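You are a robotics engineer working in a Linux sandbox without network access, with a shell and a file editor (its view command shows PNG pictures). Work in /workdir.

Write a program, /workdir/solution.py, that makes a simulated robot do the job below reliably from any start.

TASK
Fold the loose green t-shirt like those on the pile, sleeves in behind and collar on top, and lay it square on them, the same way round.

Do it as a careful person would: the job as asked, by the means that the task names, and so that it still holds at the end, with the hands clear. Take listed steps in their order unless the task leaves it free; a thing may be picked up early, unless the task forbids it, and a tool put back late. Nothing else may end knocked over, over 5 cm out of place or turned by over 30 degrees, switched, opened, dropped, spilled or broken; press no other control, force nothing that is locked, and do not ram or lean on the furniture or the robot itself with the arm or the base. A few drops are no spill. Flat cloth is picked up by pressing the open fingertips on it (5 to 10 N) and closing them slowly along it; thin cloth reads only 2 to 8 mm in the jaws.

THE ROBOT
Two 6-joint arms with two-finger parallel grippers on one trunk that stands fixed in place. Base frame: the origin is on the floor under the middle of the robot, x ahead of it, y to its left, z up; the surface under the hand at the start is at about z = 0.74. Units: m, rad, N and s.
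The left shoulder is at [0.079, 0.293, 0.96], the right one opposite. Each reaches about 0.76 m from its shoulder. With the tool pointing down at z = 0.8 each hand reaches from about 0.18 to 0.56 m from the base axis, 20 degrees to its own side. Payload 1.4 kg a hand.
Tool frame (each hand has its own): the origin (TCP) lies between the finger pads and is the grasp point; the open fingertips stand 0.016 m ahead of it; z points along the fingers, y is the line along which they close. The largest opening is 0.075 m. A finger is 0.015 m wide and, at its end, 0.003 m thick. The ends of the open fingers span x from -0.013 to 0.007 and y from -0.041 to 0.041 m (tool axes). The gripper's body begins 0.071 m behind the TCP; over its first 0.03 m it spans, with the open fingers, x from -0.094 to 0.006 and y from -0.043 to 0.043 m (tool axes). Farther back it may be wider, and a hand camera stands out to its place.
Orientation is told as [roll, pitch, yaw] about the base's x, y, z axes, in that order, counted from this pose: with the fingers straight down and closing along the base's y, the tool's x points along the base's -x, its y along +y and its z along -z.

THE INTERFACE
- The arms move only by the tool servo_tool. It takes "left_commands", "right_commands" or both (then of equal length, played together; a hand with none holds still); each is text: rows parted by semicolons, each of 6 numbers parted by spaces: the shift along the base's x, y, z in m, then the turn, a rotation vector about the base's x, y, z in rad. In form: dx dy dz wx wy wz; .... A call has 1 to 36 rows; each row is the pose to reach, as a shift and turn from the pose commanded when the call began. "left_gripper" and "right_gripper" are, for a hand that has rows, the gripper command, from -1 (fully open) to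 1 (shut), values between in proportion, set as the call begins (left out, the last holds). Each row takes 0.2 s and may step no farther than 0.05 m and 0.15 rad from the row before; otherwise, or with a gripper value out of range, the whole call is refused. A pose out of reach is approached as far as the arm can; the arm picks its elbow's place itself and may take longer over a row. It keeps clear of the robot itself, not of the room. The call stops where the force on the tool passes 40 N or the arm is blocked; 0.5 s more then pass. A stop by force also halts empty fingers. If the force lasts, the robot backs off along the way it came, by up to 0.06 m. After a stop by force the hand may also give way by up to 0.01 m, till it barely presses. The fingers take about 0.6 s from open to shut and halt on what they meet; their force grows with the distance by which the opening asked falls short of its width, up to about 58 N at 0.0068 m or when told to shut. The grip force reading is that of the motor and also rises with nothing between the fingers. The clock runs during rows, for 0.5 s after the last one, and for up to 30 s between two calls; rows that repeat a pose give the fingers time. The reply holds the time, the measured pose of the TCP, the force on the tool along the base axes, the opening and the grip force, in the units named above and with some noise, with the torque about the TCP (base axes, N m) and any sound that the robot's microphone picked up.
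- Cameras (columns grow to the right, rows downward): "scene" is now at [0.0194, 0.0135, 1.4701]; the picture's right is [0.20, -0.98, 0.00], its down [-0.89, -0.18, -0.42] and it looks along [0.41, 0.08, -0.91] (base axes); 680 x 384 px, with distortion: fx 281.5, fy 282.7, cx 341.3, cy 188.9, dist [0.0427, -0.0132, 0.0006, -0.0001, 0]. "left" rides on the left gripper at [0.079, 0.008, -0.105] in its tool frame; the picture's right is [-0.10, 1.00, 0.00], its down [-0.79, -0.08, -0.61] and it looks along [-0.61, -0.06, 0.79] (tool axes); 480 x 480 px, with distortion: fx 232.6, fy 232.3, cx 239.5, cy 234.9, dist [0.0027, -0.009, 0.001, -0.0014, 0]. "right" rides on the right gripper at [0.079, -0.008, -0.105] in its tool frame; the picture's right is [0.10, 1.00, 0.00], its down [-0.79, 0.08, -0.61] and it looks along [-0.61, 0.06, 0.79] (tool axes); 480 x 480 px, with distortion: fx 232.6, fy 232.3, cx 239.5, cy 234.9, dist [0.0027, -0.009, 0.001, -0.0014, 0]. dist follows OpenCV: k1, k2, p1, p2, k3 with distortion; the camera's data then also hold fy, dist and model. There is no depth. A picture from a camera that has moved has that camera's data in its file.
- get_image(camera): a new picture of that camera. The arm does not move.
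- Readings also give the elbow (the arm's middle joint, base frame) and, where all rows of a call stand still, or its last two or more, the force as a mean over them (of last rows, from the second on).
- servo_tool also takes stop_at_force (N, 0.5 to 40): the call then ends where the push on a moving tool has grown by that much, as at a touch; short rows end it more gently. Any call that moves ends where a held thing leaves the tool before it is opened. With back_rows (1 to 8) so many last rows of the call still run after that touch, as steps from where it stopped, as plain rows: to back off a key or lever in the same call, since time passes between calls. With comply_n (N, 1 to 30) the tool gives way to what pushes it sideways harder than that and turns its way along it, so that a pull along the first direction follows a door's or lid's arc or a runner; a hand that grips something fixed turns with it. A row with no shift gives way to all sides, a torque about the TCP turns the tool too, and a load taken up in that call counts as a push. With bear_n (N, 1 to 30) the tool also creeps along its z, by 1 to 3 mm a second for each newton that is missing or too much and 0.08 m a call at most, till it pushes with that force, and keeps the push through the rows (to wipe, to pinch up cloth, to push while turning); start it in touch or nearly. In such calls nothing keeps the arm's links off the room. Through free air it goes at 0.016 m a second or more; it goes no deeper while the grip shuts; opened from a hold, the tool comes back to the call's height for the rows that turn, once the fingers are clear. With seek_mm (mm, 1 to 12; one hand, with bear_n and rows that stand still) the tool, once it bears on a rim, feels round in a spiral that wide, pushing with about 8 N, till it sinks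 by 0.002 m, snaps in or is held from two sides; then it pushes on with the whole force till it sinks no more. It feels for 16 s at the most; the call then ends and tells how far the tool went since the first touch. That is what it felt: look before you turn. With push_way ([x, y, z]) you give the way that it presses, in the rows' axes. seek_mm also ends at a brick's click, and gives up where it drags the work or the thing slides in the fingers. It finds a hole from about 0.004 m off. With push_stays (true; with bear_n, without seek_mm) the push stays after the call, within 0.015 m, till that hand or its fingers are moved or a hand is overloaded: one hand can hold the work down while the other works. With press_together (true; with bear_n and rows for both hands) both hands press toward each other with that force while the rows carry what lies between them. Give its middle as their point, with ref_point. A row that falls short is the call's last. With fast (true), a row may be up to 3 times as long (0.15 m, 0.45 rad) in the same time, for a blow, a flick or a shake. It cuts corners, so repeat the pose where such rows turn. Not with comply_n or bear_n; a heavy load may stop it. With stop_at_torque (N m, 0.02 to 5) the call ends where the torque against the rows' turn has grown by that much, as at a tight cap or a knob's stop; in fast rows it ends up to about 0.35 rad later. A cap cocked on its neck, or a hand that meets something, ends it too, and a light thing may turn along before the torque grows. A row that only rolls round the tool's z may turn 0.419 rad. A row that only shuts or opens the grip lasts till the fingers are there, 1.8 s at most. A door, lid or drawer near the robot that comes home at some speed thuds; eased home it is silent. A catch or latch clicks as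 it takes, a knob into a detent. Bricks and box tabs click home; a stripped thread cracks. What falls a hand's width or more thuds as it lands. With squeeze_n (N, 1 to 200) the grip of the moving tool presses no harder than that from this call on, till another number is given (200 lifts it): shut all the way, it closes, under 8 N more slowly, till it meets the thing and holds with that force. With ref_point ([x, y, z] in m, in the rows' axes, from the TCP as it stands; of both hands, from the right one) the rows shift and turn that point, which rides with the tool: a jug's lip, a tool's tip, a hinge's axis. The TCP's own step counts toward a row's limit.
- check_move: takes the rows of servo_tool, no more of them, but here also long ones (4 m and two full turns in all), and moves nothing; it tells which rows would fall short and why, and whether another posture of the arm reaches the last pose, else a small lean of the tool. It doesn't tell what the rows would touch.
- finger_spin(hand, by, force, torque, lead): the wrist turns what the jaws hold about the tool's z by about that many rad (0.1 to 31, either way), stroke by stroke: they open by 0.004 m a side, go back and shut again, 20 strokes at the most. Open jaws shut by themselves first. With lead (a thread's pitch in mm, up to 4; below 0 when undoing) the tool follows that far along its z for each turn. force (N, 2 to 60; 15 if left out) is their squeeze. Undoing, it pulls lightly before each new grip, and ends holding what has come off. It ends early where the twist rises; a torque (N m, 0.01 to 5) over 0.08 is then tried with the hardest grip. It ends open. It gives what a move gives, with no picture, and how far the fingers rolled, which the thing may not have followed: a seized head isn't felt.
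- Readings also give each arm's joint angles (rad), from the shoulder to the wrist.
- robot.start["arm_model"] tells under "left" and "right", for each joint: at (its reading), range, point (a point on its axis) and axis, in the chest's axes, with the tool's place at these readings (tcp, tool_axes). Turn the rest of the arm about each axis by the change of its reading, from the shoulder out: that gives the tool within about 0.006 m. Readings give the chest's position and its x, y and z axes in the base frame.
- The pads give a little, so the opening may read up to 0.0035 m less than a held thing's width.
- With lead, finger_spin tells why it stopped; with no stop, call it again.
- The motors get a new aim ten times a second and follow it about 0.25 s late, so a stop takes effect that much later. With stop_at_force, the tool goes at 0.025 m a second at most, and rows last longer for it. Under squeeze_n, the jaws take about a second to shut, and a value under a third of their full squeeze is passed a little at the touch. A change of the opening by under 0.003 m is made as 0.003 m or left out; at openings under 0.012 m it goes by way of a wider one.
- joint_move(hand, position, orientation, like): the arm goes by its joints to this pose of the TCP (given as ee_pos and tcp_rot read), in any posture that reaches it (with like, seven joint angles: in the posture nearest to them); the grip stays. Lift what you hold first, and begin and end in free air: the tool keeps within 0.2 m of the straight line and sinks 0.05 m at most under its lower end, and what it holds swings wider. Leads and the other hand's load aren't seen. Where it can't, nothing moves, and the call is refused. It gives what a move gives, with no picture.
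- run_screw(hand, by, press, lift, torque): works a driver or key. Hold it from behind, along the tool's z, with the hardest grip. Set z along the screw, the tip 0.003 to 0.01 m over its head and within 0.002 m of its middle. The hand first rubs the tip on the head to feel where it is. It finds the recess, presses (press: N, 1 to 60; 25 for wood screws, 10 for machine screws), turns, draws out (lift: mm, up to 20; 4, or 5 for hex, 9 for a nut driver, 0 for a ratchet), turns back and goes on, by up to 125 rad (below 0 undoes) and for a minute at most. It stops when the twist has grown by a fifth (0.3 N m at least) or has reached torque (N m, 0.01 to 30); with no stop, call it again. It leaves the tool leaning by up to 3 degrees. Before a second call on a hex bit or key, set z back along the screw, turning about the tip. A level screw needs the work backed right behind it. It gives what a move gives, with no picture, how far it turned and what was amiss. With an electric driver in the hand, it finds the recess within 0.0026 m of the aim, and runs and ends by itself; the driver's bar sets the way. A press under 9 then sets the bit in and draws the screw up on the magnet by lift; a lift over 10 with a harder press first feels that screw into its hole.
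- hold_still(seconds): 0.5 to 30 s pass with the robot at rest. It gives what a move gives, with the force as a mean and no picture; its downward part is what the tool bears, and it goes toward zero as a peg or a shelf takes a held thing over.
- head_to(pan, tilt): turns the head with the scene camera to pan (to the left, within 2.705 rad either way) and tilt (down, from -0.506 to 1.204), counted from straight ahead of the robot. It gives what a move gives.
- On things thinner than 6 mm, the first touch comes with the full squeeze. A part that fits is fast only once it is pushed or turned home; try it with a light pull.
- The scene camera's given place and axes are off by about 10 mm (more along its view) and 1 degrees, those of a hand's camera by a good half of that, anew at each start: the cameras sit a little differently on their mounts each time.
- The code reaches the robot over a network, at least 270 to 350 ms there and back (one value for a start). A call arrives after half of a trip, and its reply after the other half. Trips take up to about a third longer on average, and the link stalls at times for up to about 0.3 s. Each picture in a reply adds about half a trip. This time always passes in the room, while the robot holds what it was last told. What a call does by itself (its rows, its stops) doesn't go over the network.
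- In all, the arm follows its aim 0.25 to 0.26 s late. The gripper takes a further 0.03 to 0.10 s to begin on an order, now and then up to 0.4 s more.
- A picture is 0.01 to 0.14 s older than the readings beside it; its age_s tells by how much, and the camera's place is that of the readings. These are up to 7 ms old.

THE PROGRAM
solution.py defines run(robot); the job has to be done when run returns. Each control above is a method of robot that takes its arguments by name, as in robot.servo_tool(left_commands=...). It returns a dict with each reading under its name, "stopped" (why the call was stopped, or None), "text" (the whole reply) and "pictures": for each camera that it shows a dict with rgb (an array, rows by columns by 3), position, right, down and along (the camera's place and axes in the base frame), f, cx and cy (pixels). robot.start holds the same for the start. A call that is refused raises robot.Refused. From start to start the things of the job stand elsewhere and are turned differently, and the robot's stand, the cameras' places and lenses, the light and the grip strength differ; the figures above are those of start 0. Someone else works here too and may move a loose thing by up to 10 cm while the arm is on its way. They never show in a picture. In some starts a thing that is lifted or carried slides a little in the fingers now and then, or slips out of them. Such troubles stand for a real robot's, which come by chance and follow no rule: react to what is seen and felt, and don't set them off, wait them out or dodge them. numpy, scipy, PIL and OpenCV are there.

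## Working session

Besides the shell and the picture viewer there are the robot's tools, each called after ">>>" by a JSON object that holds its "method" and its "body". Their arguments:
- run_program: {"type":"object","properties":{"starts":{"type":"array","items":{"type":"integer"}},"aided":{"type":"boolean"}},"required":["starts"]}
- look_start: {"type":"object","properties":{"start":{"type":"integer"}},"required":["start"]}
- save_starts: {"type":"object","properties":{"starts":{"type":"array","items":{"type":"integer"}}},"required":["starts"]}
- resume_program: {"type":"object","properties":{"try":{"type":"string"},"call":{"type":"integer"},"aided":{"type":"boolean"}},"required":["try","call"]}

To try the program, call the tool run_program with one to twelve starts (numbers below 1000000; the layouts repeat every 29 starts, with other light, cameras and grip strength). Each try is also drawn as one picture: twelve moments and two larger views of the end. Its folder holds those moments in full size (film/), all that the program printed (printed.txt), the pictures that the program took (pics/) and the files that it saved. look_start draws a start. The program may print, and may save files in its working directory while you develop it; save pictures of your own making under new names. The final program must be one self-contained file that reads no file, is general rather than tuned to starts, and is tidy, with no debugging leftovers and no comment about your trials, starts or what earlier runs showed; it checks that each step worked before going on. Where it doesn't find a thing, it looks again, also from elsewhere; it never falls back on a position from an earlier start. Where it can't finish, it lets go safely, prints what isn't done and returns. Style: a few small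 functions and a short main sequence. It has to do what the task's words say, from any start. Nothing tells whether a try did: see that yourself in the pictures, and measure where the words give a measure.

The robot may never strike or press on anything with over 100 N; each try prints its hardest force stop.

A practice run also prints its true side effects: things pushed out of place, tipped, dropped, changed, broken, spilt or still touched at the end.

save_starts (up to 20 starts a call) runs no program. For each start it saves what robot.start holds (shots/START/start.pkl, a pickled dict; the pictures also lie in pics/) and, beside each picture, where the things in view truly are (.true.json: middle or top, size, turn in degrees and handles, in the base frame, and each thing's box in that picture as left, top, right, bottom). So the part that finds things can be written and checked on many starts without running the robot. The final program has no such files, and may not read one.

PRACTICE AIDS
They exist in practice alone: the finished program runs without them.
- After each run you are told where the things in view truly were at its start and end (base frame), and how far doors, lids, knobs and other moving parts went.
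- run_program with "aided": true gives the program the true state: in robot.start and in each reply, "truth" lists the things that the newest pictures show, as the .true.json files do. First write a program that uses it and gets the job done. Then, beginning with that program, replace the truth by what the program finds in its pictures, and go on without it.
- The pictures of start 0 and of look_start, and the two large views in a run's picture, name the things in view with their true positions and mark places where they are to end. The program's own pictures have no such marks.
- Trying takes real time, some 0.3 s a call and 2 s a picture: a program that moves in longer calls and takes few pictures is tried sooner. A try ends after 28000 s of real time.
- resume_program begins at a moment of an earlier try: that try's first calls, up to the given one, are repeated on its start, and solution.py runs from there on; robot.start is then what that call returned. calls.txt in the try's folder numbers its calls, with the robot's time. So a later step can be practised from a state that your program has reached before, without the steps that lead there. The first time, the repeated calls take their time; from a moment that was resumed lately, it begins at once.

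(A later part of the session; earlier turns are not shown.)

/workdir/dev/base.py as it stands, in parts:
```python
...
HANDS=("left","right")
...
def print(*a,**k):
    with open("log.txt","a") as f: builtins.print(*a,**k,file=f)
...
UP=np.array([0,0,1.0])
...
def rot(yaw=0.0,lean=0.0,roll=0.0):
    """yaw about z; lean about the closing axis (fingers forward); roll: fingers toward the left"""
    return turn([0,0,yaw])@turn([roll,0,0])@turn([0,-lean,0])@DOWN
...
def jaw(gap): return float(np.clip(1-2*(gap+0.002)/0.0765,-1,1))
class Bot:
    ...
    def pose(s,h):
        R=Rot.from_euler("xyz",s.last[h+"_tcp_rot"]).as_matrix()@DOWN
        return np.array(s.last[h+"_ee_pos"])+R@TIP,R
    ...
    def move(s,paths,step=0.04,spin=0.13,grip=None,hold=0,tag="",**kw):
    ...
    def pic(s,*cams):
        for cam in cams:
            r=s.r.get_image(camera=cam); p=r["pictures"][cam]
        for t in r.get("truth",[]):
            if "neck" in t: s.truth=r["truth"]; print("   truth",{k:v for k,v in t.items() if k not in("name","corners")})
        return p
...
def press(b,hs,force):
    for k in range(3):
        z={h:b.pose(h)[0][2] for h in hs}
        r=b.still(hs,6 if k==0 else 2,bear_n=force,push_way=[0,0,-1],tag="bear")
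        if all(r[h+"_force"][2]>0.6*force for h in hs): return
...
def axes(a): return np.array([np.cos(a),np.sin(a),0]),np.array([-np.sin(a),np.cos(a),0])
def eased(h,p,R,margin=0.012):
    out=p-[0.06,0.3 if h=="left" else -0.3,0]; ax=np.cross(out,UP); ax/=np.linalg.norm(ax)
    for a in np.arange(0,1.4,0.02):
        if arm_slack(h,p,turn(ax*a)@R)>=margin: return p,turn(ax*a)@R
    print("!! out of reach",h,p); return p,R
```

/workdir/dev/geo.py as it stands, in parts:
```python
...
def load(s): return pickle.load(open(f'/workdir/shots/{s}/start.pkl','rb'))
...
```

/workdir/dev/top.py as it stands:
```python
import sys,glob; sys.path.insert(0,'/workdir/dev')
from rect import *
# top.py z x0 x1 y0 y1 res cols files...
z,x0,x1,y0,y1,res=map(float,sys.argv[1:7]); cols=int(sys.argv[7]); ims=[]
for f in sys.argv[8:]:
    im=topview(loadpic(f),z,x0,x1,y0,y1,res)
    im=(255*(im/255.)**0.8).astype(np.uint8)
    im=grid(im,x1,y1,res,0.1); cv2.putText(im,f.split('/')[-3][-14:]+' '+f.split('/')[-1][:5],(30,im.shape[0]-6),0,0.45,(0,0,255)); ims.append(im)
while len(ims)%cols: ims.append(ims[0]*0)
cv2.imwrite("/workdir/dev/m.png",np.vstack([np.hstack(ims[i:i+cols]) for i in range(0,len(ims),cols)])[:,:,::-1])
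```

View /workdir/dev/m.png

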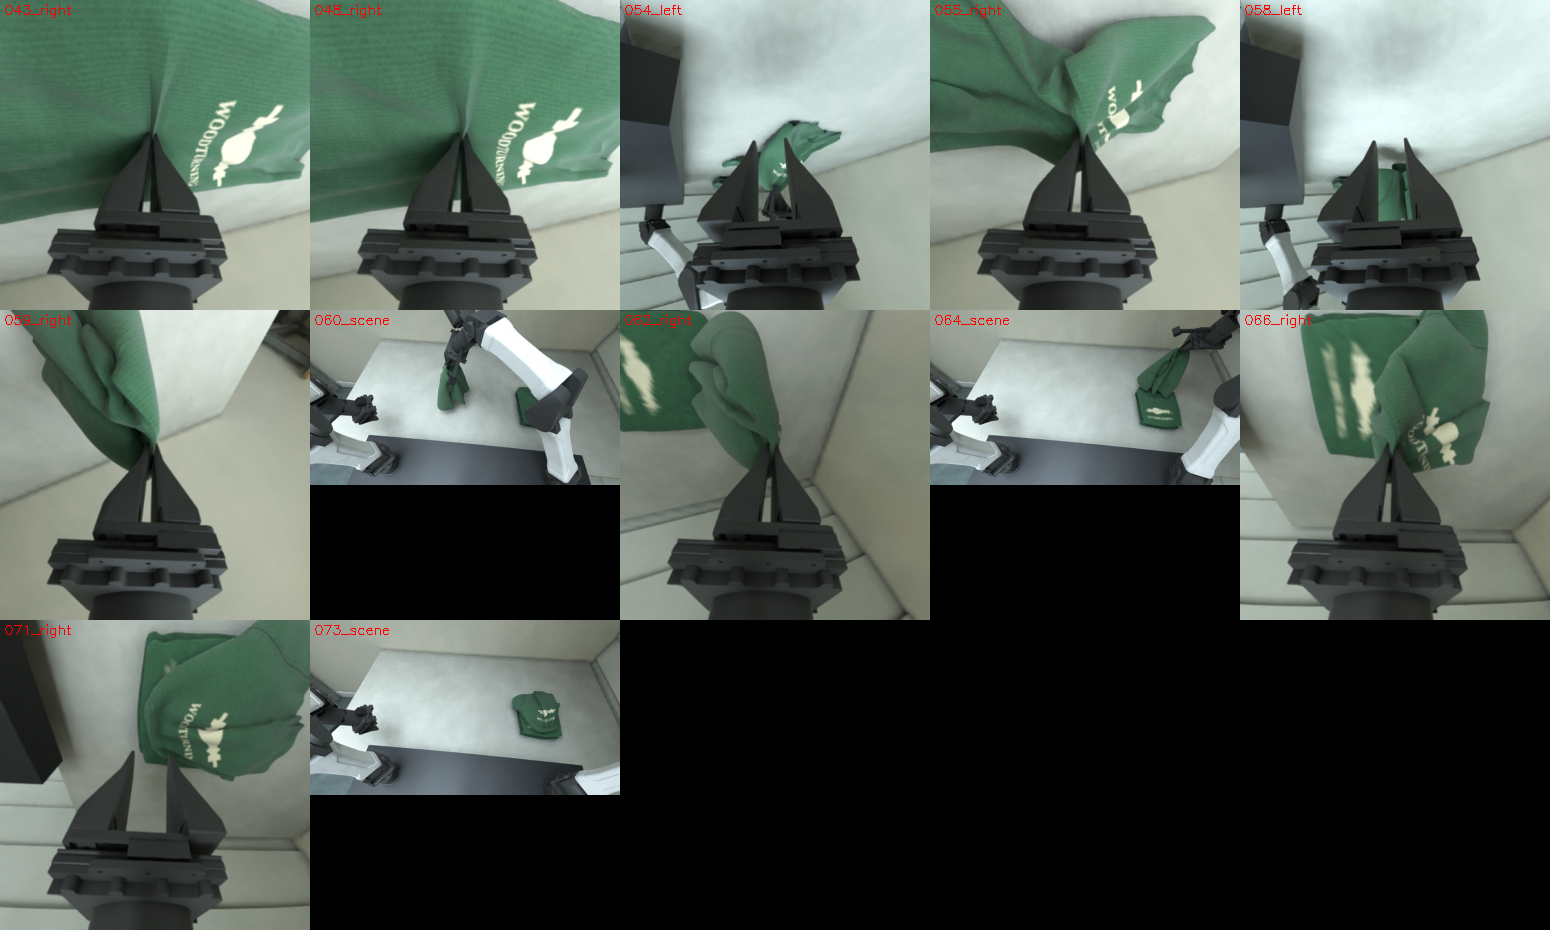

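```bash
cd /workdir; cat > dev/t.py <<'E'
import json,numpy as np
rows=[]
for s in range(29):
    t=json.load(open(f'shots/{s}/pics/000_scene.true.json'))['things']
    p=[x for x in t if 'size' in x and x['centre'][2]>0.76][0]
    a=np.radians(p['yaw']+90); d=np.array([np.cos(a),np.sin(a)]); v=np.array([-d[1],d[0]]); c=np.array(p['centre'][:2])
    L=np.array([0.06,0.3]); Rr=np.array([0.06,-0.3])
    f=lambda a,b,o=L: np.linalg.norm(c+a*d+b*v-o)
    rows.append((f(0.12,0.085),s,c,round(np.degrees(a)),f(-0.1,0.085),(c-0.1*d+0.085*v).round(3),(c-0.1*d-0.085*v).round(3),f(-0.1,-0.085,Rr)))
for r in sorted(rows,key=lambda r:r[0]): print(f"{r[1]:2d} c={r[2]} a={r[3]:3d} Lfar={r[0]:.3f} Lnear={r[4]:.3f} {r[5]} R {r[6]} {r[7]:.2f}")
E
python3 dev/t.py
```

```text
21 c=[ 0.309 -0.29 ] a=  9 Lfar=0.602 Lnear=0.539 [ 0.197 -0.222] R [ 0.224 -0.39 ] 0.19
11 c=[ 0.328 -0.374] a= 34 Lfar=0.625 Lnear=0.674 [ 0.198 -0.359] R [ 0.293 -0.5  ] 0.31
26 c=[ 0.311 -0.365] a= 19 Lfar=0.641 Lnear=0.630 [ 0.189 -0.317] R [ 0.244 -0.478] 0.26
 9 c=[ 0.316 -0.299] a= -5 Lfar=0.650 Lnear=0.531 [ 0.224 -0.206] R [ 0.209 -0.375] 0.17
 6 c=[ 0.365 -0.396] a= 30 Lfar=0.671 Lnear=0.695 [ 0.236 -0.372] R [ 0.321 -0.52 ] 0.34
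10 c=[ 0.402 -0.302] a=  6 Lfar=0.678 Lnear=0.577 [ 0.294 -0.228] R [ 0.311 -0.397] 0.27
 2 c=[ 0.428 -0.303] a= 13 Lfar=0.678 Lnear=0.598 [ 0.311 -0.243] R [ 0.35  -0.408] 0.31
18 c=[ 0.295 -0.428] a= 22 Lfar=0.681 Lnear=0.695 [ 0.17  -0.387] R [ 0.234 -0.544] 0.30
22 c=[ 0.355 -0.37 ] a= 10 Lfar=0.692 Lnear=0.630 [ 0.242 -0.304] R [ 0.271 -0.471] 0.27
 5 c=[ 0.416 -0.337] a= 13 Lfar=0.696 Lnear=0.624 [ 0.299 -0.277] R [ 0.338 -0.442] 0.31
 7 c=[ 0.423 -0.335] a= 13 Lfar=0.699 Lnear=0.625 [ 0.306 -0.275] R [ 0.345 -0.44 ] 0.32
 0 c=[ 0.274 -0.411] a=  4 Lfar=0.699 Lnear=0.642 [ 0.168 -0.333] R [ 0.18  -0.503] 0.24
 8 c=[ 0.398 -0.412] a= 30 Lfar=0.703 Lnear=0.719 [ 0.269 -0.388] R [ 0.354 -0.536] 0.38
17 c=[ 0.4   -0.306] a= -7 Lfar=0.713 Lnear=0.568 [ 0.311 -0.209] R [ 0.29  -0.378] 0.24
27 c=[ 0.358 -0.348] a=-12 Lfar=0.732 Lnear=0.586 [ 0.278 -0.244] R [ 0.243 -0.41 ] 0.21
 3 c=[ 0.418 -0.345] a=  1 Lfar=0.734 Lnear=0.618 [ 0.317 -0.262] R [ 0.319 -0.432] 0.29
25 c=[ 0.317 -0.401] a= -5 Lfar=0.735 Lnear=0.630 [ 0.225 -0.308] R [ 0.21  -0.477] 0.23
15 c=[ 0.395 -0.311] a=-17 Lfar=0.738 Lnear=0.566 [ 0.324 -0.2  ] R [ 0.275 -0.363] 0.22
28 c=[ 0.405 -0.43 ] a= 21 Lfar=0.742 Lnear=0.721 [ 0.281 -0.386] R [ 0.342 -0.545] 0.37
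 1 c=[ 0.444 -0.317] a= -4 Lfar=0.743 Lnear=0.600 [ 0.35  -0.225] R [ 0.338 -0.395] 0.29
24 c=[ 0.411 -0.358] a= -1 Lfar=0.744 Lnear=0.625 [ 0.312 -0.271] R [ 0.31  -0.441] 0.29
13 c=[ 0.288 -0.448] a=  0 Lfar=0.749 Lnear=0.675 [ 0.188 -0.363] R [ 0.188 -0.533] 0.27
12 c=[ 0.464 -0.288] a=-17 Lfar=0.767 Lnear=0.582 [ 0.393 -0.177] R [ 0.344 -0.34 ] 0.29
20 c=[ 0.472 -0.345] a= -4 Lfar=0.783 Lnear=0.638 [ 0.378 -0.253] R [ 0.366 -0.423] 0.33
 4 c=[ 0.427 -0.472] a= 21 Lfar=0.789 Lnear=0.768 [ 0.303 -0.428] R [ 0.364 -0.587] 0.42
16 c=[ 0.424 -0.391] a= -9 Lfar=0.798 Lnear=0.654 [ 0.339 -0.291] R [ 0.312 -0.459] 0.30
23 c=[ 0.46  -0.434] a= 10 Lfar=0.806 Lnear=0.727 [ 0.347 -0.368] R [ 0.376 -0.535] 0.39
19 c=[ 0.378 -0.414] a=-21 Lfar=0.819 Lnear=0.651 [ 0.315 -0.299] R [ 0.254 -0.458] 0.25
14 c=[ 0.36  -0.545] a=-11 Lfar=0.897 Lnear=0.774 [ 0.278 -0.442] R [ 0.246 -0.609] 0.36
```

```bash
cd /workdir; cat >> dev/base.py <<'E'
def slide2(b,C0,a0,C1,a1,loc,force=4):
    def at(h,s,dz=0):
        a=a0+(a1-a0)*s; uu,vv=axes(a); p=C0+(C1-C0)*s+loc[h][0]*uu+loc[h][1]*vv+dz*UP
        return eased(h,p,rot(a+loc[h][2]))
    b.move({h:[at(h,0,0.07),at(h,0,0.008)] for h in HANDS},grip=jaw(0.0),tag="above")
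    press(b,HANDS,force)
    dz={h:b.pose(h)[0][2]-at(h,0)[0][2] for h in HANDS}
    b.move({h:[at(h,s,dz[h]) for s in np.linspace(0,1,9)[1:]] for h in HANDS},step=0.025,spin=0.14,bear_n=force,push_way=[0,0,-1],tag="slide")
    b.move({h:[at(h,1,0.06)] for h in HANDS},tag="up")
E
cat > dev/e9.py <<'E'
def run(robot):
    b=Bot(robot)
    C=np.array([0.42,0.125,0.745]); a=np.radians(83)
    slide2(b,C,a,np.array([0.43,0.03,0.745]),np.radians(25),{"left":(0.13,0.05,-1.2),"right":(-0.13,-0.05,-1.2)})
    b.move({"left":[([0.33,0.42,0.88],rot(-0.6))],"right":[([0.3,-0.38,0.9],rot(-0.6))]},step=0.048)
    b.pic("scene")
E
cat dev/base.py dev/e9.py > solution.py
```

```text
(no output)
```

>>> {"method": "resume_program", "body": {"try": "runs/010_start3", "call": 27, "aided": true}}

```text
start 3: the program ran to its end; ended at 78 s after 7 calls; force stops 0; side effects: none; picture: runs/012_start3/film.png
truly, at the start (base frame, m): green t-shirt middle [0.448, 0.156, 0.742], its own corners (two of the hem, then the upper outer ends) [[0.181, 0.327, 0.742], [0.197, -0.037, 0.743], [0.587, -0.112, 0.743], [0.563, 0.436, 0.743]], the middle of its top edge [0.672, 0.166, 0.742], 100% lying open; folded green t-shirt middle [0.418, -0.345, 0.771], turned -89.0 degrees; folded green t-shirt middle [0.412, -0.339, 0.75], turned -91.0 degrees
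truly, at the end (base frame, m): green t-shirt middle [0.46, 0.044, 0.747], its own corners (two of the hem, then the upper outer ends) [[0.213, -0.039, 0.742], [0.26, -0.134, 0.742], [0.536, 0.127, 0.745], [0.586, 0.068, 0.741]], the middle of its top edge [0.658, 0.138, 0.742], 53% lying open; folded green t-shirt middle [0.418, -0.345, 0.771], turned -89.0 degrees; folded green t-shirt middle [0.412, -0.339, 0.75], turned -91.0 degrees
```

```bash
cd /workdir; d=$(ls -d runs/* | tail -1); echo $d; sed -E 's/ e \[[^]]*\] \[[^]]*\]//g' $d/log.txt | cut -c1-250; rm dev/m.png; tail -3 $d/calls.txt; python3 dev/top.py 0.745 0.15 0.75 -0.5 0.3 0.0012 1 $(ls $d/pics/*scene.png | tail -1)
```

```text
runs/012_start3
[above] t=67.0  | l [0.387 0.258 0.757] F [-0.8, 0.5, 0.0] gap 0.0013 | r [ 0.448 -0.011  0.75 ] F [2.1, 1.3, -0.1] gap 0.002
[bear] t=69.1  | l [0.387 0.258 0.749] F [-0.3, 0.1, 1.5] gap 0.0013 | r [ 0.449 -0.011  0.745] F [-0.8, -0.6, 3.9] gap 0.002
[bear] t=70.3  | l [0.387 0.258 0.747] F [-0.1, 0.0, 4.5] gap 0.0013 | r [ 0.448 -0.011  0.745] F [0.9, 0.6, 5.1] gap 0.0022
[slide] t=73.6  | l [0.523 0.136 0.745] F [-4.0, 3.2, 4.9] gap 0.0012 | r [ 0.344 -0.063  0.744] F [3.0, -0.1, 6.3] gap 0.002
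[up] t=74.8  | l [0.532 0.126 0.799] F [-1.9, 0.3, -1.1] gap 0.0013 | r [ 0.322 -0.079  0.801] F [1.4, 0.9, -0.6] gap 0.002
[] t=77.3  | l [0.329 0.418 0.882] F [0.3, 0.6, 0.5] gap 0.0013 | r [ 0.3   -0.378  0.902] F [-1.2, 1.3, -0.6] gap 0.002
   truth {'centre': [0.46, 0.044, 0.747], 'top_z': 0.764, 'own_corners': [[0.213, -0.039, 0.742], [0.26, -0.134, 0.742], [0.536, 0.127, 0.745], [0.586, 0.068, 0.741]], 'lies_open': 0.53, 'neck': [0.658, 0.138, 0.742]}
32 74.8 s servo_tool
33 77.3 s servo_tool
34 77.7 s get_image
```

View /workdir/dev/m.png

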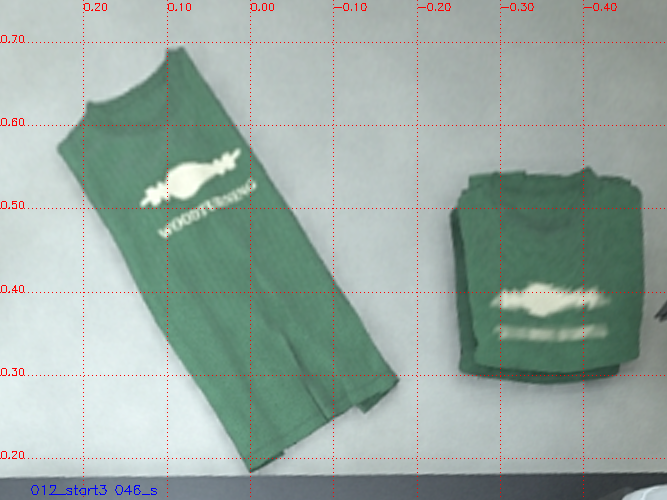

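```bash
cd /workdir; ls; ls dev runs; cat dev/base.py
```

```text
dev
pics
runs
shots
solution.py
start0
dev:
base.py
e1.py
e2.py
e3.py
e4.py
e5.py
e6.py
e7.py
e8.py
e9.py
geo.py
ik.py
m.png
mont.py
rect.py
sheet.py
sheet0.png
sheet1.png
sheet2.png
sheet3.png
sheet4.png
t.py
top.py

runs:
002_start1
004_start1
005_start1
006_start0
007_start0
008_start0
008_start1
009_start1
010_start0
010_start1
010_start2
010_start3
010_start4
010_start5
011_start3
012_start3
import numpy as np, cv2, time, pickle
from scipy.spatial.transform import Rotation as Rot
HANDS=("left","right")
import builtins
def print(*a,**k):
    with open("log.txt","a") as f: builtins.print(*a,**k,file=f)
DOWN=np.diag([-1.0,1.0,-1.0])
UP=np.array([0,0,1.0])
TIP=np.array([0,0,0.016])
TABLE=0.74
def turn(v): return Rot.from_rotvec(v).as_matrix()
def rot(yaw=0.0,lean=0.0,roll=0.0):
    """yaw about z; lean about the closing axis (fingers forward); roll: fingers toward the left"""
    return turn([0,0,yaw])@turn([roll,0,0])@turn([0,-lean,0])@DOWN
def arm_slack(hand, p, R):
    side = 1 if hand == "left" else -1
    wrist = p - R @ [0.044, 0, 0.1824] - [0.06, 0.3 * side, 0.96]
    out = np.array([*wrist[:2], 0]) / np.hypot(*wrist[:2])
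    across = np.array([-out[1], out[0], 0])
    d = np.array([R[:, 2] @ out, R[2, 2]]); d /= np.linalg.norm(d)
    j4 = np.array([wrist @ out - 0.02, wrist[2]]) - 0.074 * d
    span = np.linalg.norm(j4)
    if span > 0.51: return 0.516 - span
    upper, fore = 0.264, 0.252
    fore_dir = np.arctan2(j4[1], j4[0]) - np.arccos(np.clip((span**2 + fore**2 - upper**2) / (2 * span * fore), -1, 1))
    pitch = fore_dir - np.arctan2(d[1], d[0]) - 0.243
    axis5 = np.cross(across, d[0] * out + [0, 0, d[1]])
    spin = np.arctan2(np.cross(axis5, R[:, 0]) @ R[:, 2], axis5 @ R[:, 0])
    return min(0.516 - span, 0.1 * (1.536 - abs(pitch)), 0.1 * (2.059 - abs(spin)))
def lean_for(h,p,yaw,lo=0.0,roll=0.0,margin=0.012):
    ls=np.arange(lo,1.3,0.02); sl=[arm_slack(h,p,rot(yaw,l,roll)) for l in ls]
    for l,s in zip(ls,sl):
        if s>=margin: return l
    print("!! out of reach",h,p,max(sl)); return ls[int(np.argmax(sl))]
def jaw(gap): return float(np.clip(1-2*(gap+0.002)/0.0765,-1,1))
class Bot:
    def __init__(s,robot):
        s.r=robot; s.last=robot.start; s.n=0
    def pose(s,h):
        R=Rot.from_euler("xyz",s.last[h+"_tcp_rot"]).as_matrix()@DOWN
        return np.array(s.last[h+"_ee_pos"])+R@TIP,R
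    def take(s,rep,tag="",goal={}):
        s.last={**s.last,**rep}; s.n+=1
        print(f"[{tag}] t={rep.get('time_s')} {rep.get('stopped') or ''}",end="")
        for h in goal:
            p,R=s.pose(h)
            print(" |",h[0],p.round(3),"e",((p-goal[h][0])*1000).round().astype(int),np.degrees(Rot.from_matrix(R@goal[h][1].T).as_rotvec()).round().astype(int),"F",rep[h+"_force"],"gap",rep[h+"_finger_gap"],end="")
        print()
        for l in rep["text"].split("\n"):
            if not l.startswith(("time_s","left_","right_","chest","head pan","left joints","right joints")): print("      >>",l)
        return rep
    def rows(s,h,poses):
        p0,R0=s.pose(h); p0=p0-R0@TIP
        return ";".join(" ".join(f"{v:.5f}" for v in [*(p-R@TIP-p0),*Rot.from_matrix(R@R0.T).as_rotvec()]) for p,R in poses)
    def move(s,paths,step=0.04,spin=0.13,grip=None,hold=0,tag="",**kw):
        hs=list(paths); cur={h:s.pose(h) for h in hs}; out={h:[] for h in hs}
        for i in range(len(paths[hs[0]])):
            n=1; seg={}
            for h in hs:
                p,R=paths[h][i]; p=cur[h][0] if p is None else np.array(p,float); R=cur[h][1] if R is None else R
                w=Rot.from_matrix(R@cur[h][1].T).as_rotvec(); seg[h]=(p,R,w)
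                n=max(n,int(np.ceil(max(np.linalg.norm(p-cur[h][0])/step,np.linalg.norm(w)/spin)-1e-6)))
            for h in hs:
                p,R,w=seg[h]
                out[h]+=[(cur[h][0]+(p-cur[h][0])*k/n,turn(w*k/n)@cur[h][1]) for k in range(1,n+1)]
                cur[h]=(p,R)
        for h in hs: out[h]+=[out[h][-1]]*hold
        for a in range(0,len(out[hs[0]]),36):
            args={h+"_commands":s.rows(h,out[h][a:a+36]) for h in hs}
            if grip is not None: args.update({h+"_gripper":grip for h in hs})
            rep=s.take(s.r.servo_tool(**args,**kw),tag,{h:out[h][a:a+36][-1] for h in hs})
            if rep["stopped"]: break
        return rep
    def still(s,hs,n=1,**kw): return s.move({h:[(None,None)] for h in hs},hold=n-1,**kw)
    def pic(s,*cams):
        for cam in cams:
            r=s.r.get_image(camera=cam); p=r["pictures"][cam]
        for t in r.get("truth",[]):
            if "neck" in t: s.truth=r["truth"]; print("   truth",{k:v for k,v in t.items() if k not in("name","corners")})
        return p
PARK={"left":[([0.25,0.55,0.97],rot(0.8))],"right":[([0.25,-0.6,0.97],rot(-0.8))]}
def which(robot): return IDS.get(tuple(robot.start["left_ee_pos"]),-1)
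IDS={(0.3486, 0.1844, 0.9528): 0, (0.3435, 0.2609, 0.9836): 1, (0.326, 0.2796, 0.9526): 2, (0.3074, 0.2465, 0.9525): 3, (0.3115, 0.1188, 0.9528): 4, (0.3294, 0.2203, 1.0072): 5, (0.3039, 0.1378, 1.0176): 6, (0.3533, 0.1776, 0.9526): 7, (0.3831, 0.2195, 0.9524): 8, (0.2953, 0.1531, 1.0129): 9, (0.3478, 0.1896, 0.9524): 10, (0.2831, 0.1764, 1.0275): 11, (0.342, 0.2852, 0.9819): 12, (0.2704, 0.0393, 0.9528): 13, (0.3264, 0.0708, 0.953): 14, (0.3485, 0.1852, 0.9526): 15, (0.3411, 0.1979, 0.9526): 16, (0.3576, 0.1674, 0.9527): 17, (0.3085, 0.1278, 0.9526): 18, (0.3151, 0.1133, 0.9524): 19, (0.317, 0.2345, 0.9887): 20, (0.3482, 0.2869, 0.9863): 21, (0.2961, 0.1538, 1.0042): 22, (0.3122, 0.1148, 0.9938): 23, (0.2838, 0.1757, 1.0113): 24, (0.2947, 0.1568, 0.9745): 25, (0.299, 0.148, 0.9758): 26, (0.3518, 0.1753, 0.9528): 27, (0.3545, 0.1768, 0.9525): 28}
class Abort(Exception): pass
def press(b,hs,force):
    for k in range(3):
        z={h:b.pose(h)[0][2] for h in hs}
        r=b.still(hs,6 if k==0 else 2,bear_n=force,push_way=[0,0,-1],tag="bear")
        if all(r[h+"_force"][2]>0.6*force for h in hs): return
def pinch(b,spots,gap=0.045,force=8,steps=(),need=0.0034):
    """spots: hand -> (p,R)"""
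    todo=dict(spots)
    for k in range(3):
        b.move({h:[(p+(0.05 if k==0 else 0.02)*UP,R),(p+0.006*UP,R)] for h,(p,R) in todo.items()},grip=jaw(gap+0.012*k),tag="above")
        press(b,list(todo),force)
        for g in steps: b.still(todo,1,bear_n=force,push_way=[0,0,-1],grip=jaw(g),tag="close")
        r=b.still(todo,1,bear_n=force,push_way=[0,0,-1],grip=1,tag="shut")
        todo={h:s for h,s in todo.items() if r[h+"_finger_gap"]<need}
        if not todo: return
        b.pic(*todo)
    raise Abort
def slide(b,hem,u,C1,a1):
    C0=hem+0.245*u; a0=np.arctan2(u[1],u[0])
    loc={"left":(0.11,0.225),"right":(-0.21,-0.15)}
    def at(h,s,dz=0):
        a=a0+(a1-a0)*s; uu,vv=axes(a); p=C0+(C1-C0)*s+loc[h][0]*uu+loc[h][1]*vv+dz*UP
        return eased(h,p,rot(a))
    b.move({h:[at(h,0,0.07),at(h,0,0.006)] for h in HANDS},grip=jaw(0.0),tag="above")
    press(b,HANDS,4)
    dz={h:b.pose(h)[0][2]-at(h,0)[0][2] for h in HANDS}
    b.move({h:[at(h,s,dz[h]) for s in np.linspace(0,1,13)[1:]] for h in HANDS},step=0.03,spin=0.14,bear_n=4,push_way=[0,0,-1],tag="slide")
    b.move({h:[at(h,1,0.06)] for h in HANDS},tag="up")
def frame(truth):
    t=[t for t in truth if "neck" in t][0]
    c=np.array(t["own_corners"]); hem=(c[0]+c[1])/2; u=np.array(t["neck"])-hem; u[2]=0; u/=np.linalg.norm(u); hem[2]=TABLE+0.003
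    return hem,u,np.cross(UP,u)
def axes(a): return np.array([np.cos(a),np.sin(a),0]),np.array([-np.sin(a),np.cos(a),0])
def eased(h,p,R,margin=0.012):
    out=p-[0.06,0.3 if h=="left" else -0.3,0]; ax=np.cross(out,UP); ax/=np.linalg.norm(ax)
    for a in np.arange(0,1.4,0.02):
        if arm_slack(h,p,turn(ax*a)@R)>=margin: return p,turn(ax*a)@R
    print("!! out of reach",h,p); return p,R
def slide2(b,C0,a0,C1,a1,loc,force=4):
    def at(h,s,dz=0):
        a=a0+(a1-a0)*s; uu,vv=axes(a); p=C0+(C1-C0)*s+loc[h][0]*uu+loc[h][1]*vv+dz*UP
        return eased(h,p,rot(a+loc[h][2]))
    b.move({h:[at(h,0,0.07),at(h,0,0.008)] for h in HANDS},grip=jaw(0.0),tag="above")
    press(b,HANDS,force)
    dz={h:b.pose(h)[0][2]-at(h,0)[0][2] for h in HANDS}
    b.move({h:[at(h,s,dz[h]) for s in np.linspace(0,1,9)[1:]] for h in HANDS},step=0.025,spin=0.14,bear_n=force,push_way=[0,0,-1],tag="slide")
    b.move({h:[at(h,1,0.06)] for h in HANDS},tag="up")
```

```bash
cd /workdir; cat dev/e7.py; echo ------; cat dev/e9.py; echo -----; cat dev/rect.py dev/top.py dev/mont.py dev/geo.py
```

```text
def side_fold(b,hem,u,v,sg,drag,V):
    a=np.arctan2(u[1],u[0]); W=0.1075; ridge=V["gap"]/2
    base={"left":hem+0.435*u+sg*W*v,"right":hem+0.03*u+sg*W*v}
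    R={h:rot(a,lean_for(h,p,a,margin=0.006) if h=="right" else 0) for h,p in base.items()}
    pinch(b,{h:(p,R[h]) for h,p in base.items()},**V)
    def path(pts): return {h:[eased(h,p0-sg*v*(a-drag)+UP*z,R[h],0.006) for a,z in pts] for h,p0 in base.items()}
    H=0.208-ridge
    r=b.move(path([(ridge+drag,0.025),(0.08+drag/2,0.11),(0.18,H)]),step=0.03,hold=1,tag="lift")
    b.pic("right","scene")
    if r["stopped"]: raise Abort
    b.move(path([(0.165,H-0.035),(0.085,0.08),(ridge+0.02,0.03),(ridge-0.005,0.012)]),step=0.02,tag="lay")
    b.still(base,1,grip=jaw(0.025),tag="open")
    return hem+sg*v*drag
def park(b):
    a=np.radians(85)
    b.move({"left":[(b.pose("left")[0]+0.07*UP,None),([0.3,0.56,0.88],rot(a))],"right":[(b.pose("right")[0]+0.07*UP,None),([0.3,-0.3,0.88],rot(a))]},step=0.048,tag="park")
    b.pic("scene")
VAR={0:dict(gap=0.03,force=9),1:dict(gap=0.045,force=6),2:dict(gap=0.045,force=9),3:dict(gap=0.06,force=6),4:dict(gap=0.06,force=9),5:dict(gap=0.045,force=8,steps=(0.03,0.015))}
def run(robot):
    b=Bot(robot); V=VAR[which(robot)]; print(V)
    hem,u,v=frame(robot.start["truth"])
    robot.head_to(pan=0.1,tilt=1.05)
    slide(b,hem,u,np.array([0.47,0.14,TABLE+0.003]),np.radians(86))
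    park(b)
    try:
        hem,u,v=frame(b.truth)
        hem=side_fold(b,hem,u,v,1,0.06,V)
        park(b)
        hem,u,v=hem,u,v
        side_fold(b,hem,u,v,-1,0,V)
        park(b)
    except Abort: print("ABORT")
------
def run(robot):
    b=Bot(robot)
    C=np.array([0.42,0.125,0.745]); a=np.radians(83)
    slide2(b,C,a,np.array([0.43,0.03,0.745]),np.radians(25),{"left":(0.13,0.05,-1.2),"right":(-0.13,-0.05,-1.2)})
    b.move({"left":[([0.33,0.42,0.88],rot(-0.6))],"right":[([0.3,-0.38,0.9],rot(-0.6))]},step=0.048)
    b.pic("scene")
-----
import sys; sys.path.insert(0,'/workdir/dev')
from geo import *
def proj(p,P):
    d=P-p['position']; c=np.stack([d@p['right'],d@p['down'],d@p['along']],-1)
    x=c[...,0]/c[...,2];y=c[...,1]/c[...,2];k1,k2,p1,p2,k3=p['dist'];r2=x*x+y*y;g=1+k1*r2+k2*r2*r2+k3*r2**3
    return np.stack([p['f']*(x*g+2*p1*x*y+p2*(r2+2*x*x))+p['cx'],p['fy']*(y*g+p1*(r2+2*y*y)+2*p2*x*y)+p['cy']],-1)
def topview(p,z,x0,x1,y0,y1,res=0.001):
    X,Y=np.meshgrid(np.arange(x1,x0,-res),np.arange(y1,y0,-res),indexing='ij')
    uv=proj(p,np.stack([X,Y,np.full_like(X,z)],-1)).astype(np.float32)
    return cv2.remap(p['rgb'],uv[...,0],uv[...,1],cv2.INTER_CUBIC)
def loadpic(f):
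    p=json.load(open(f[:-4]+'.json'))
    for k in ('position','right','down','along','dist'): p[k]=np.array(p[k],float)
    p['rgb']=cv2.imread(f)[:,:,::-1].copy(); return p
def grid(im,x1,y1,res,step=0.05):
    im=im.copy()
    for x in np.arange(np.floor(x1/step)*step,x1-im.shape[0]*res,-step):
        r=int(round((x1-x)/res)); im[r:r+1,::4]=(255,0,0); cv2.putText(im,f"{x:.2f}",(0,r),0,0.35,(255,0,0))
    for y in np.arange(np.floor(y1/step)*step,y1-im.shape[1]*res,-step):
        c=int(round((y1-y)/res)); im[::4,c:c+1]=(255,0,0); cv2.putText(im,f"{y:.2f}",(c,10),0,0.35,(255,0,0))
    return im
if __name__=='__main__':
    p=pickle.load(open('/workdir/runs/004_start1/e1_scene.pkl','rb'))
    im=grid(topview(p,0.742,0.2,0.85,-0.5,0.5),0.85,0.5,0.001)
    cv2.imwrite('/workdir/dev/m.png',im[:,:,::-1])
import sys,glob; sys.path.insert(0,'/workdir/dev')
from rect import *
# top.py z x0 x1 y0 y1 res cols files...
z,x0,x1,y0,y1,res=map(float,sys.argv[1:7]); cols=int(sys.argv[7]); ims=[]
for f in sys.argv[8:]:
    im=topview(loadpic(f),z,x0,x1,y0,y1,res)
    im=(255*(im/255.)**0.8).astype(np.uint8)
    im=grid(im,x1,y1,res,0.1); cv2.putText(im,f.split('/')[-3][-14:]+' '+f.split('/')[-1][:5],(30,im.shape[0]-6),0,0.45,(0,0,255)); ims.append(im)
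while len(ims)%cols: ims.append(ims[0]*0)
cv2.imwrite("/workdir/dev/m.png",np.vstack([np.hstack(ims[i:i+cols]) for i in range(0,len(ims),cols)])[:,:,::-1])
import sys,glob,cv2,numpy as np,os
# mont.py rundir pattern cols width [crop l t r b]
d,pat,cols,w=sys.argv[1],sys.argv[2],int(sys.argv[3]),int(sys.argv[4])
fs=sorted(sum([glob.glob(f"{d}/{p}") for p in pat.split(",")],[]))
ims=[]
for f in fs:
    im=cv2.imread(f)
    if len(sys.argv)>5:
        l,t,r,b=map(int,sys.argv[5:9]); im=im[t:b,l:r]
    im=cv2.resize(im,(w,int(w*im.shape[0]/im.shape[1])),interpolation=cv2.INTER_AREA if w<im.shape[1] else cv2.INTER_CUBIC)
    cv2.putText(im,os.path.basename(f)[:-4],(4,14),0,0.45,(0,0,255),1); ims.append(im)
H=max(i.shape[0] for i in ims)
ims=[np.pad(i,((0,H-i.shape[0]),(0,0),(0,0))) for i in ims]
while len(ims)%cols: ims.append(ims[0]*0)
cv2.imwrite("/workdir/dev/m.png",np.vstack([np.hstack(ims[i:i+cols]) for i in range(0,len(ims),cols)]))
print(len(fs))
import pickle,json,numpy as np,cv2
def K(p): return np.array([[p['f'],0,p['cx']],[0,p['fy'],p['cy']],[0,0,1]])
def ray(p,uv):
    n=cv2.undistortPoints(np.array(uv,float).reshape(-1,1,2),K(p),np.array(p['dist'],float)).reshape(-1,2)
    return n[:,:1]*p['right']+n[:,1:]*p['down']+p['along']
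def onz(p,uv,z):
    r=ray(p,uv); return p['position']+r*((z-p['position'][2])/r[:,2:])
def load(s): return pickle.load(open(f'/workdir/shots/{s}/start.pkl','rb'))
if __name__=='__main__':
    p=load(27)['pictures']['scene']
    for z in (0.74,0.78,0.82,0.86,0.89):
        print(z, onz(p,[(888-680,655-384),(1165-680,648-384),(823-680,727-384),(1230-680,717-384),(1000-680,609-384),(1024-680,703-384)],z).round(3).tolist())
    print('table',onz(p,[(789-680,645-384),(1312-680,630-384),(1000-680,452-384)],0.74).round(3))
    p=load(1)['pictures']['scene']
    print('table',onz(p,[(1000-680,236),(1200-680,310)],0.74).round(3))
    p=load(22)['pictures']['scene']
    print('table',onz(p,[(165,969-768),(670,1085-768),(360,826-768)],0.74).round(3))
    fs=[(load(s)['pictures']['scene']['f'],load(s)['pictures']['scene']['position'].round(2).tolist(),load(s)['pictures']['left']['f']) for s in range(29)]
    print(fs)
```

View /workdir/start0/pics/000_scene.png

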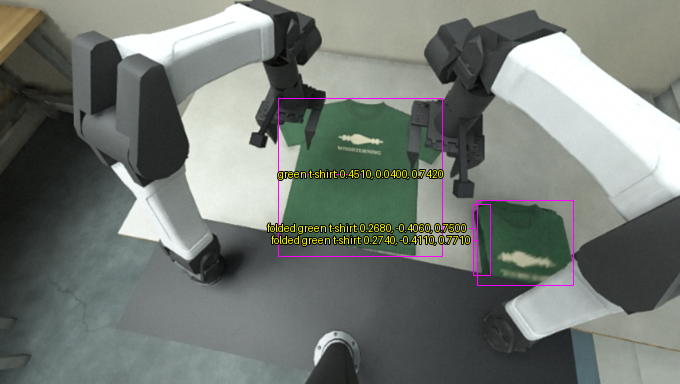

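```bash
cd /workdir; ls runs/012_start3 runs/012_start3/pics runs/012_start3/film; cat runs/012_start3/calls.txt | tail -12; cat shots/3/pics/000_scene.true.json; python3 dev/top.py 0.745 0.1 0.8 -0.6 0.45 0.001 1 $(ls runs/012_start3/pics/*scene.png | tail -1)
```

```text
runs/012_start3:
calls.txt
film
film.png
log.txt
pics
printed.txt
solution.py

runs/012_start3/film:
00_63s.png
01_63s.png
02_63s.png
03_63s.png
04_69s.png
05_69s.png
06_75s.png
07_75s.png
08_78s.png
09_78s.png
10_78s.png
11_78s.png

runs/012_start3/pics:
037_scene.json
037_scene.png
046_scene.json
046_scene.png
23 55.0 s get_image
24 58.8 s servo_tool
25 60.0 s servo_tool
26 62.6 s servo_tool
27 63.0 s get_image
28 67.0 s servo_tool
29 69.1 s servo_tool
30 70.3 s servo_tool
31 73.6 s servo_tool
32 74.8 s servo_tool
33 77.3 s servo_tool
34 77.7 s get_image
{"time_s": 0.0, "things": [{"name": "green t-shirt", "centre": [0.448, 0.156, 0.742], "corners": [[0.197, -0.037, 0.743], [0.587, -0.112, 0.743], [0.563, 0.436, 0.743], [0.181, 0.327, 0.742]], "top_z": 0.748, "own_corners": [[0.181, 0.327, 0.742], [0.197, -0.037, 0.743], [0.587, -0.112, 0.743], [0.563, 0.436, 0.743]], "lies_open": 1.0, "neck": [0.672, 0.166, 0.742], "box": [252, 58, 439, 246]}, {"name": "folded green t-shirt", "centre": [0.418, -0.345, 0.771], "size": [0.215, 0.244, 0.021], "yaw": -89.0, "tilt": 0, "foot_top_z": [0.761, 0.781], "box": [508, 150, 609, 262]}, {"name": "folded green t-shirt", "centre": [0.412, -0.339, 0.75], "size": [0.215, 0.244, 0.021], "yaw": -91.0, "tilt": 0, "foot_top_z": [0.74, 0.761], "box": [499, 154, 588, 267]}]}
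```

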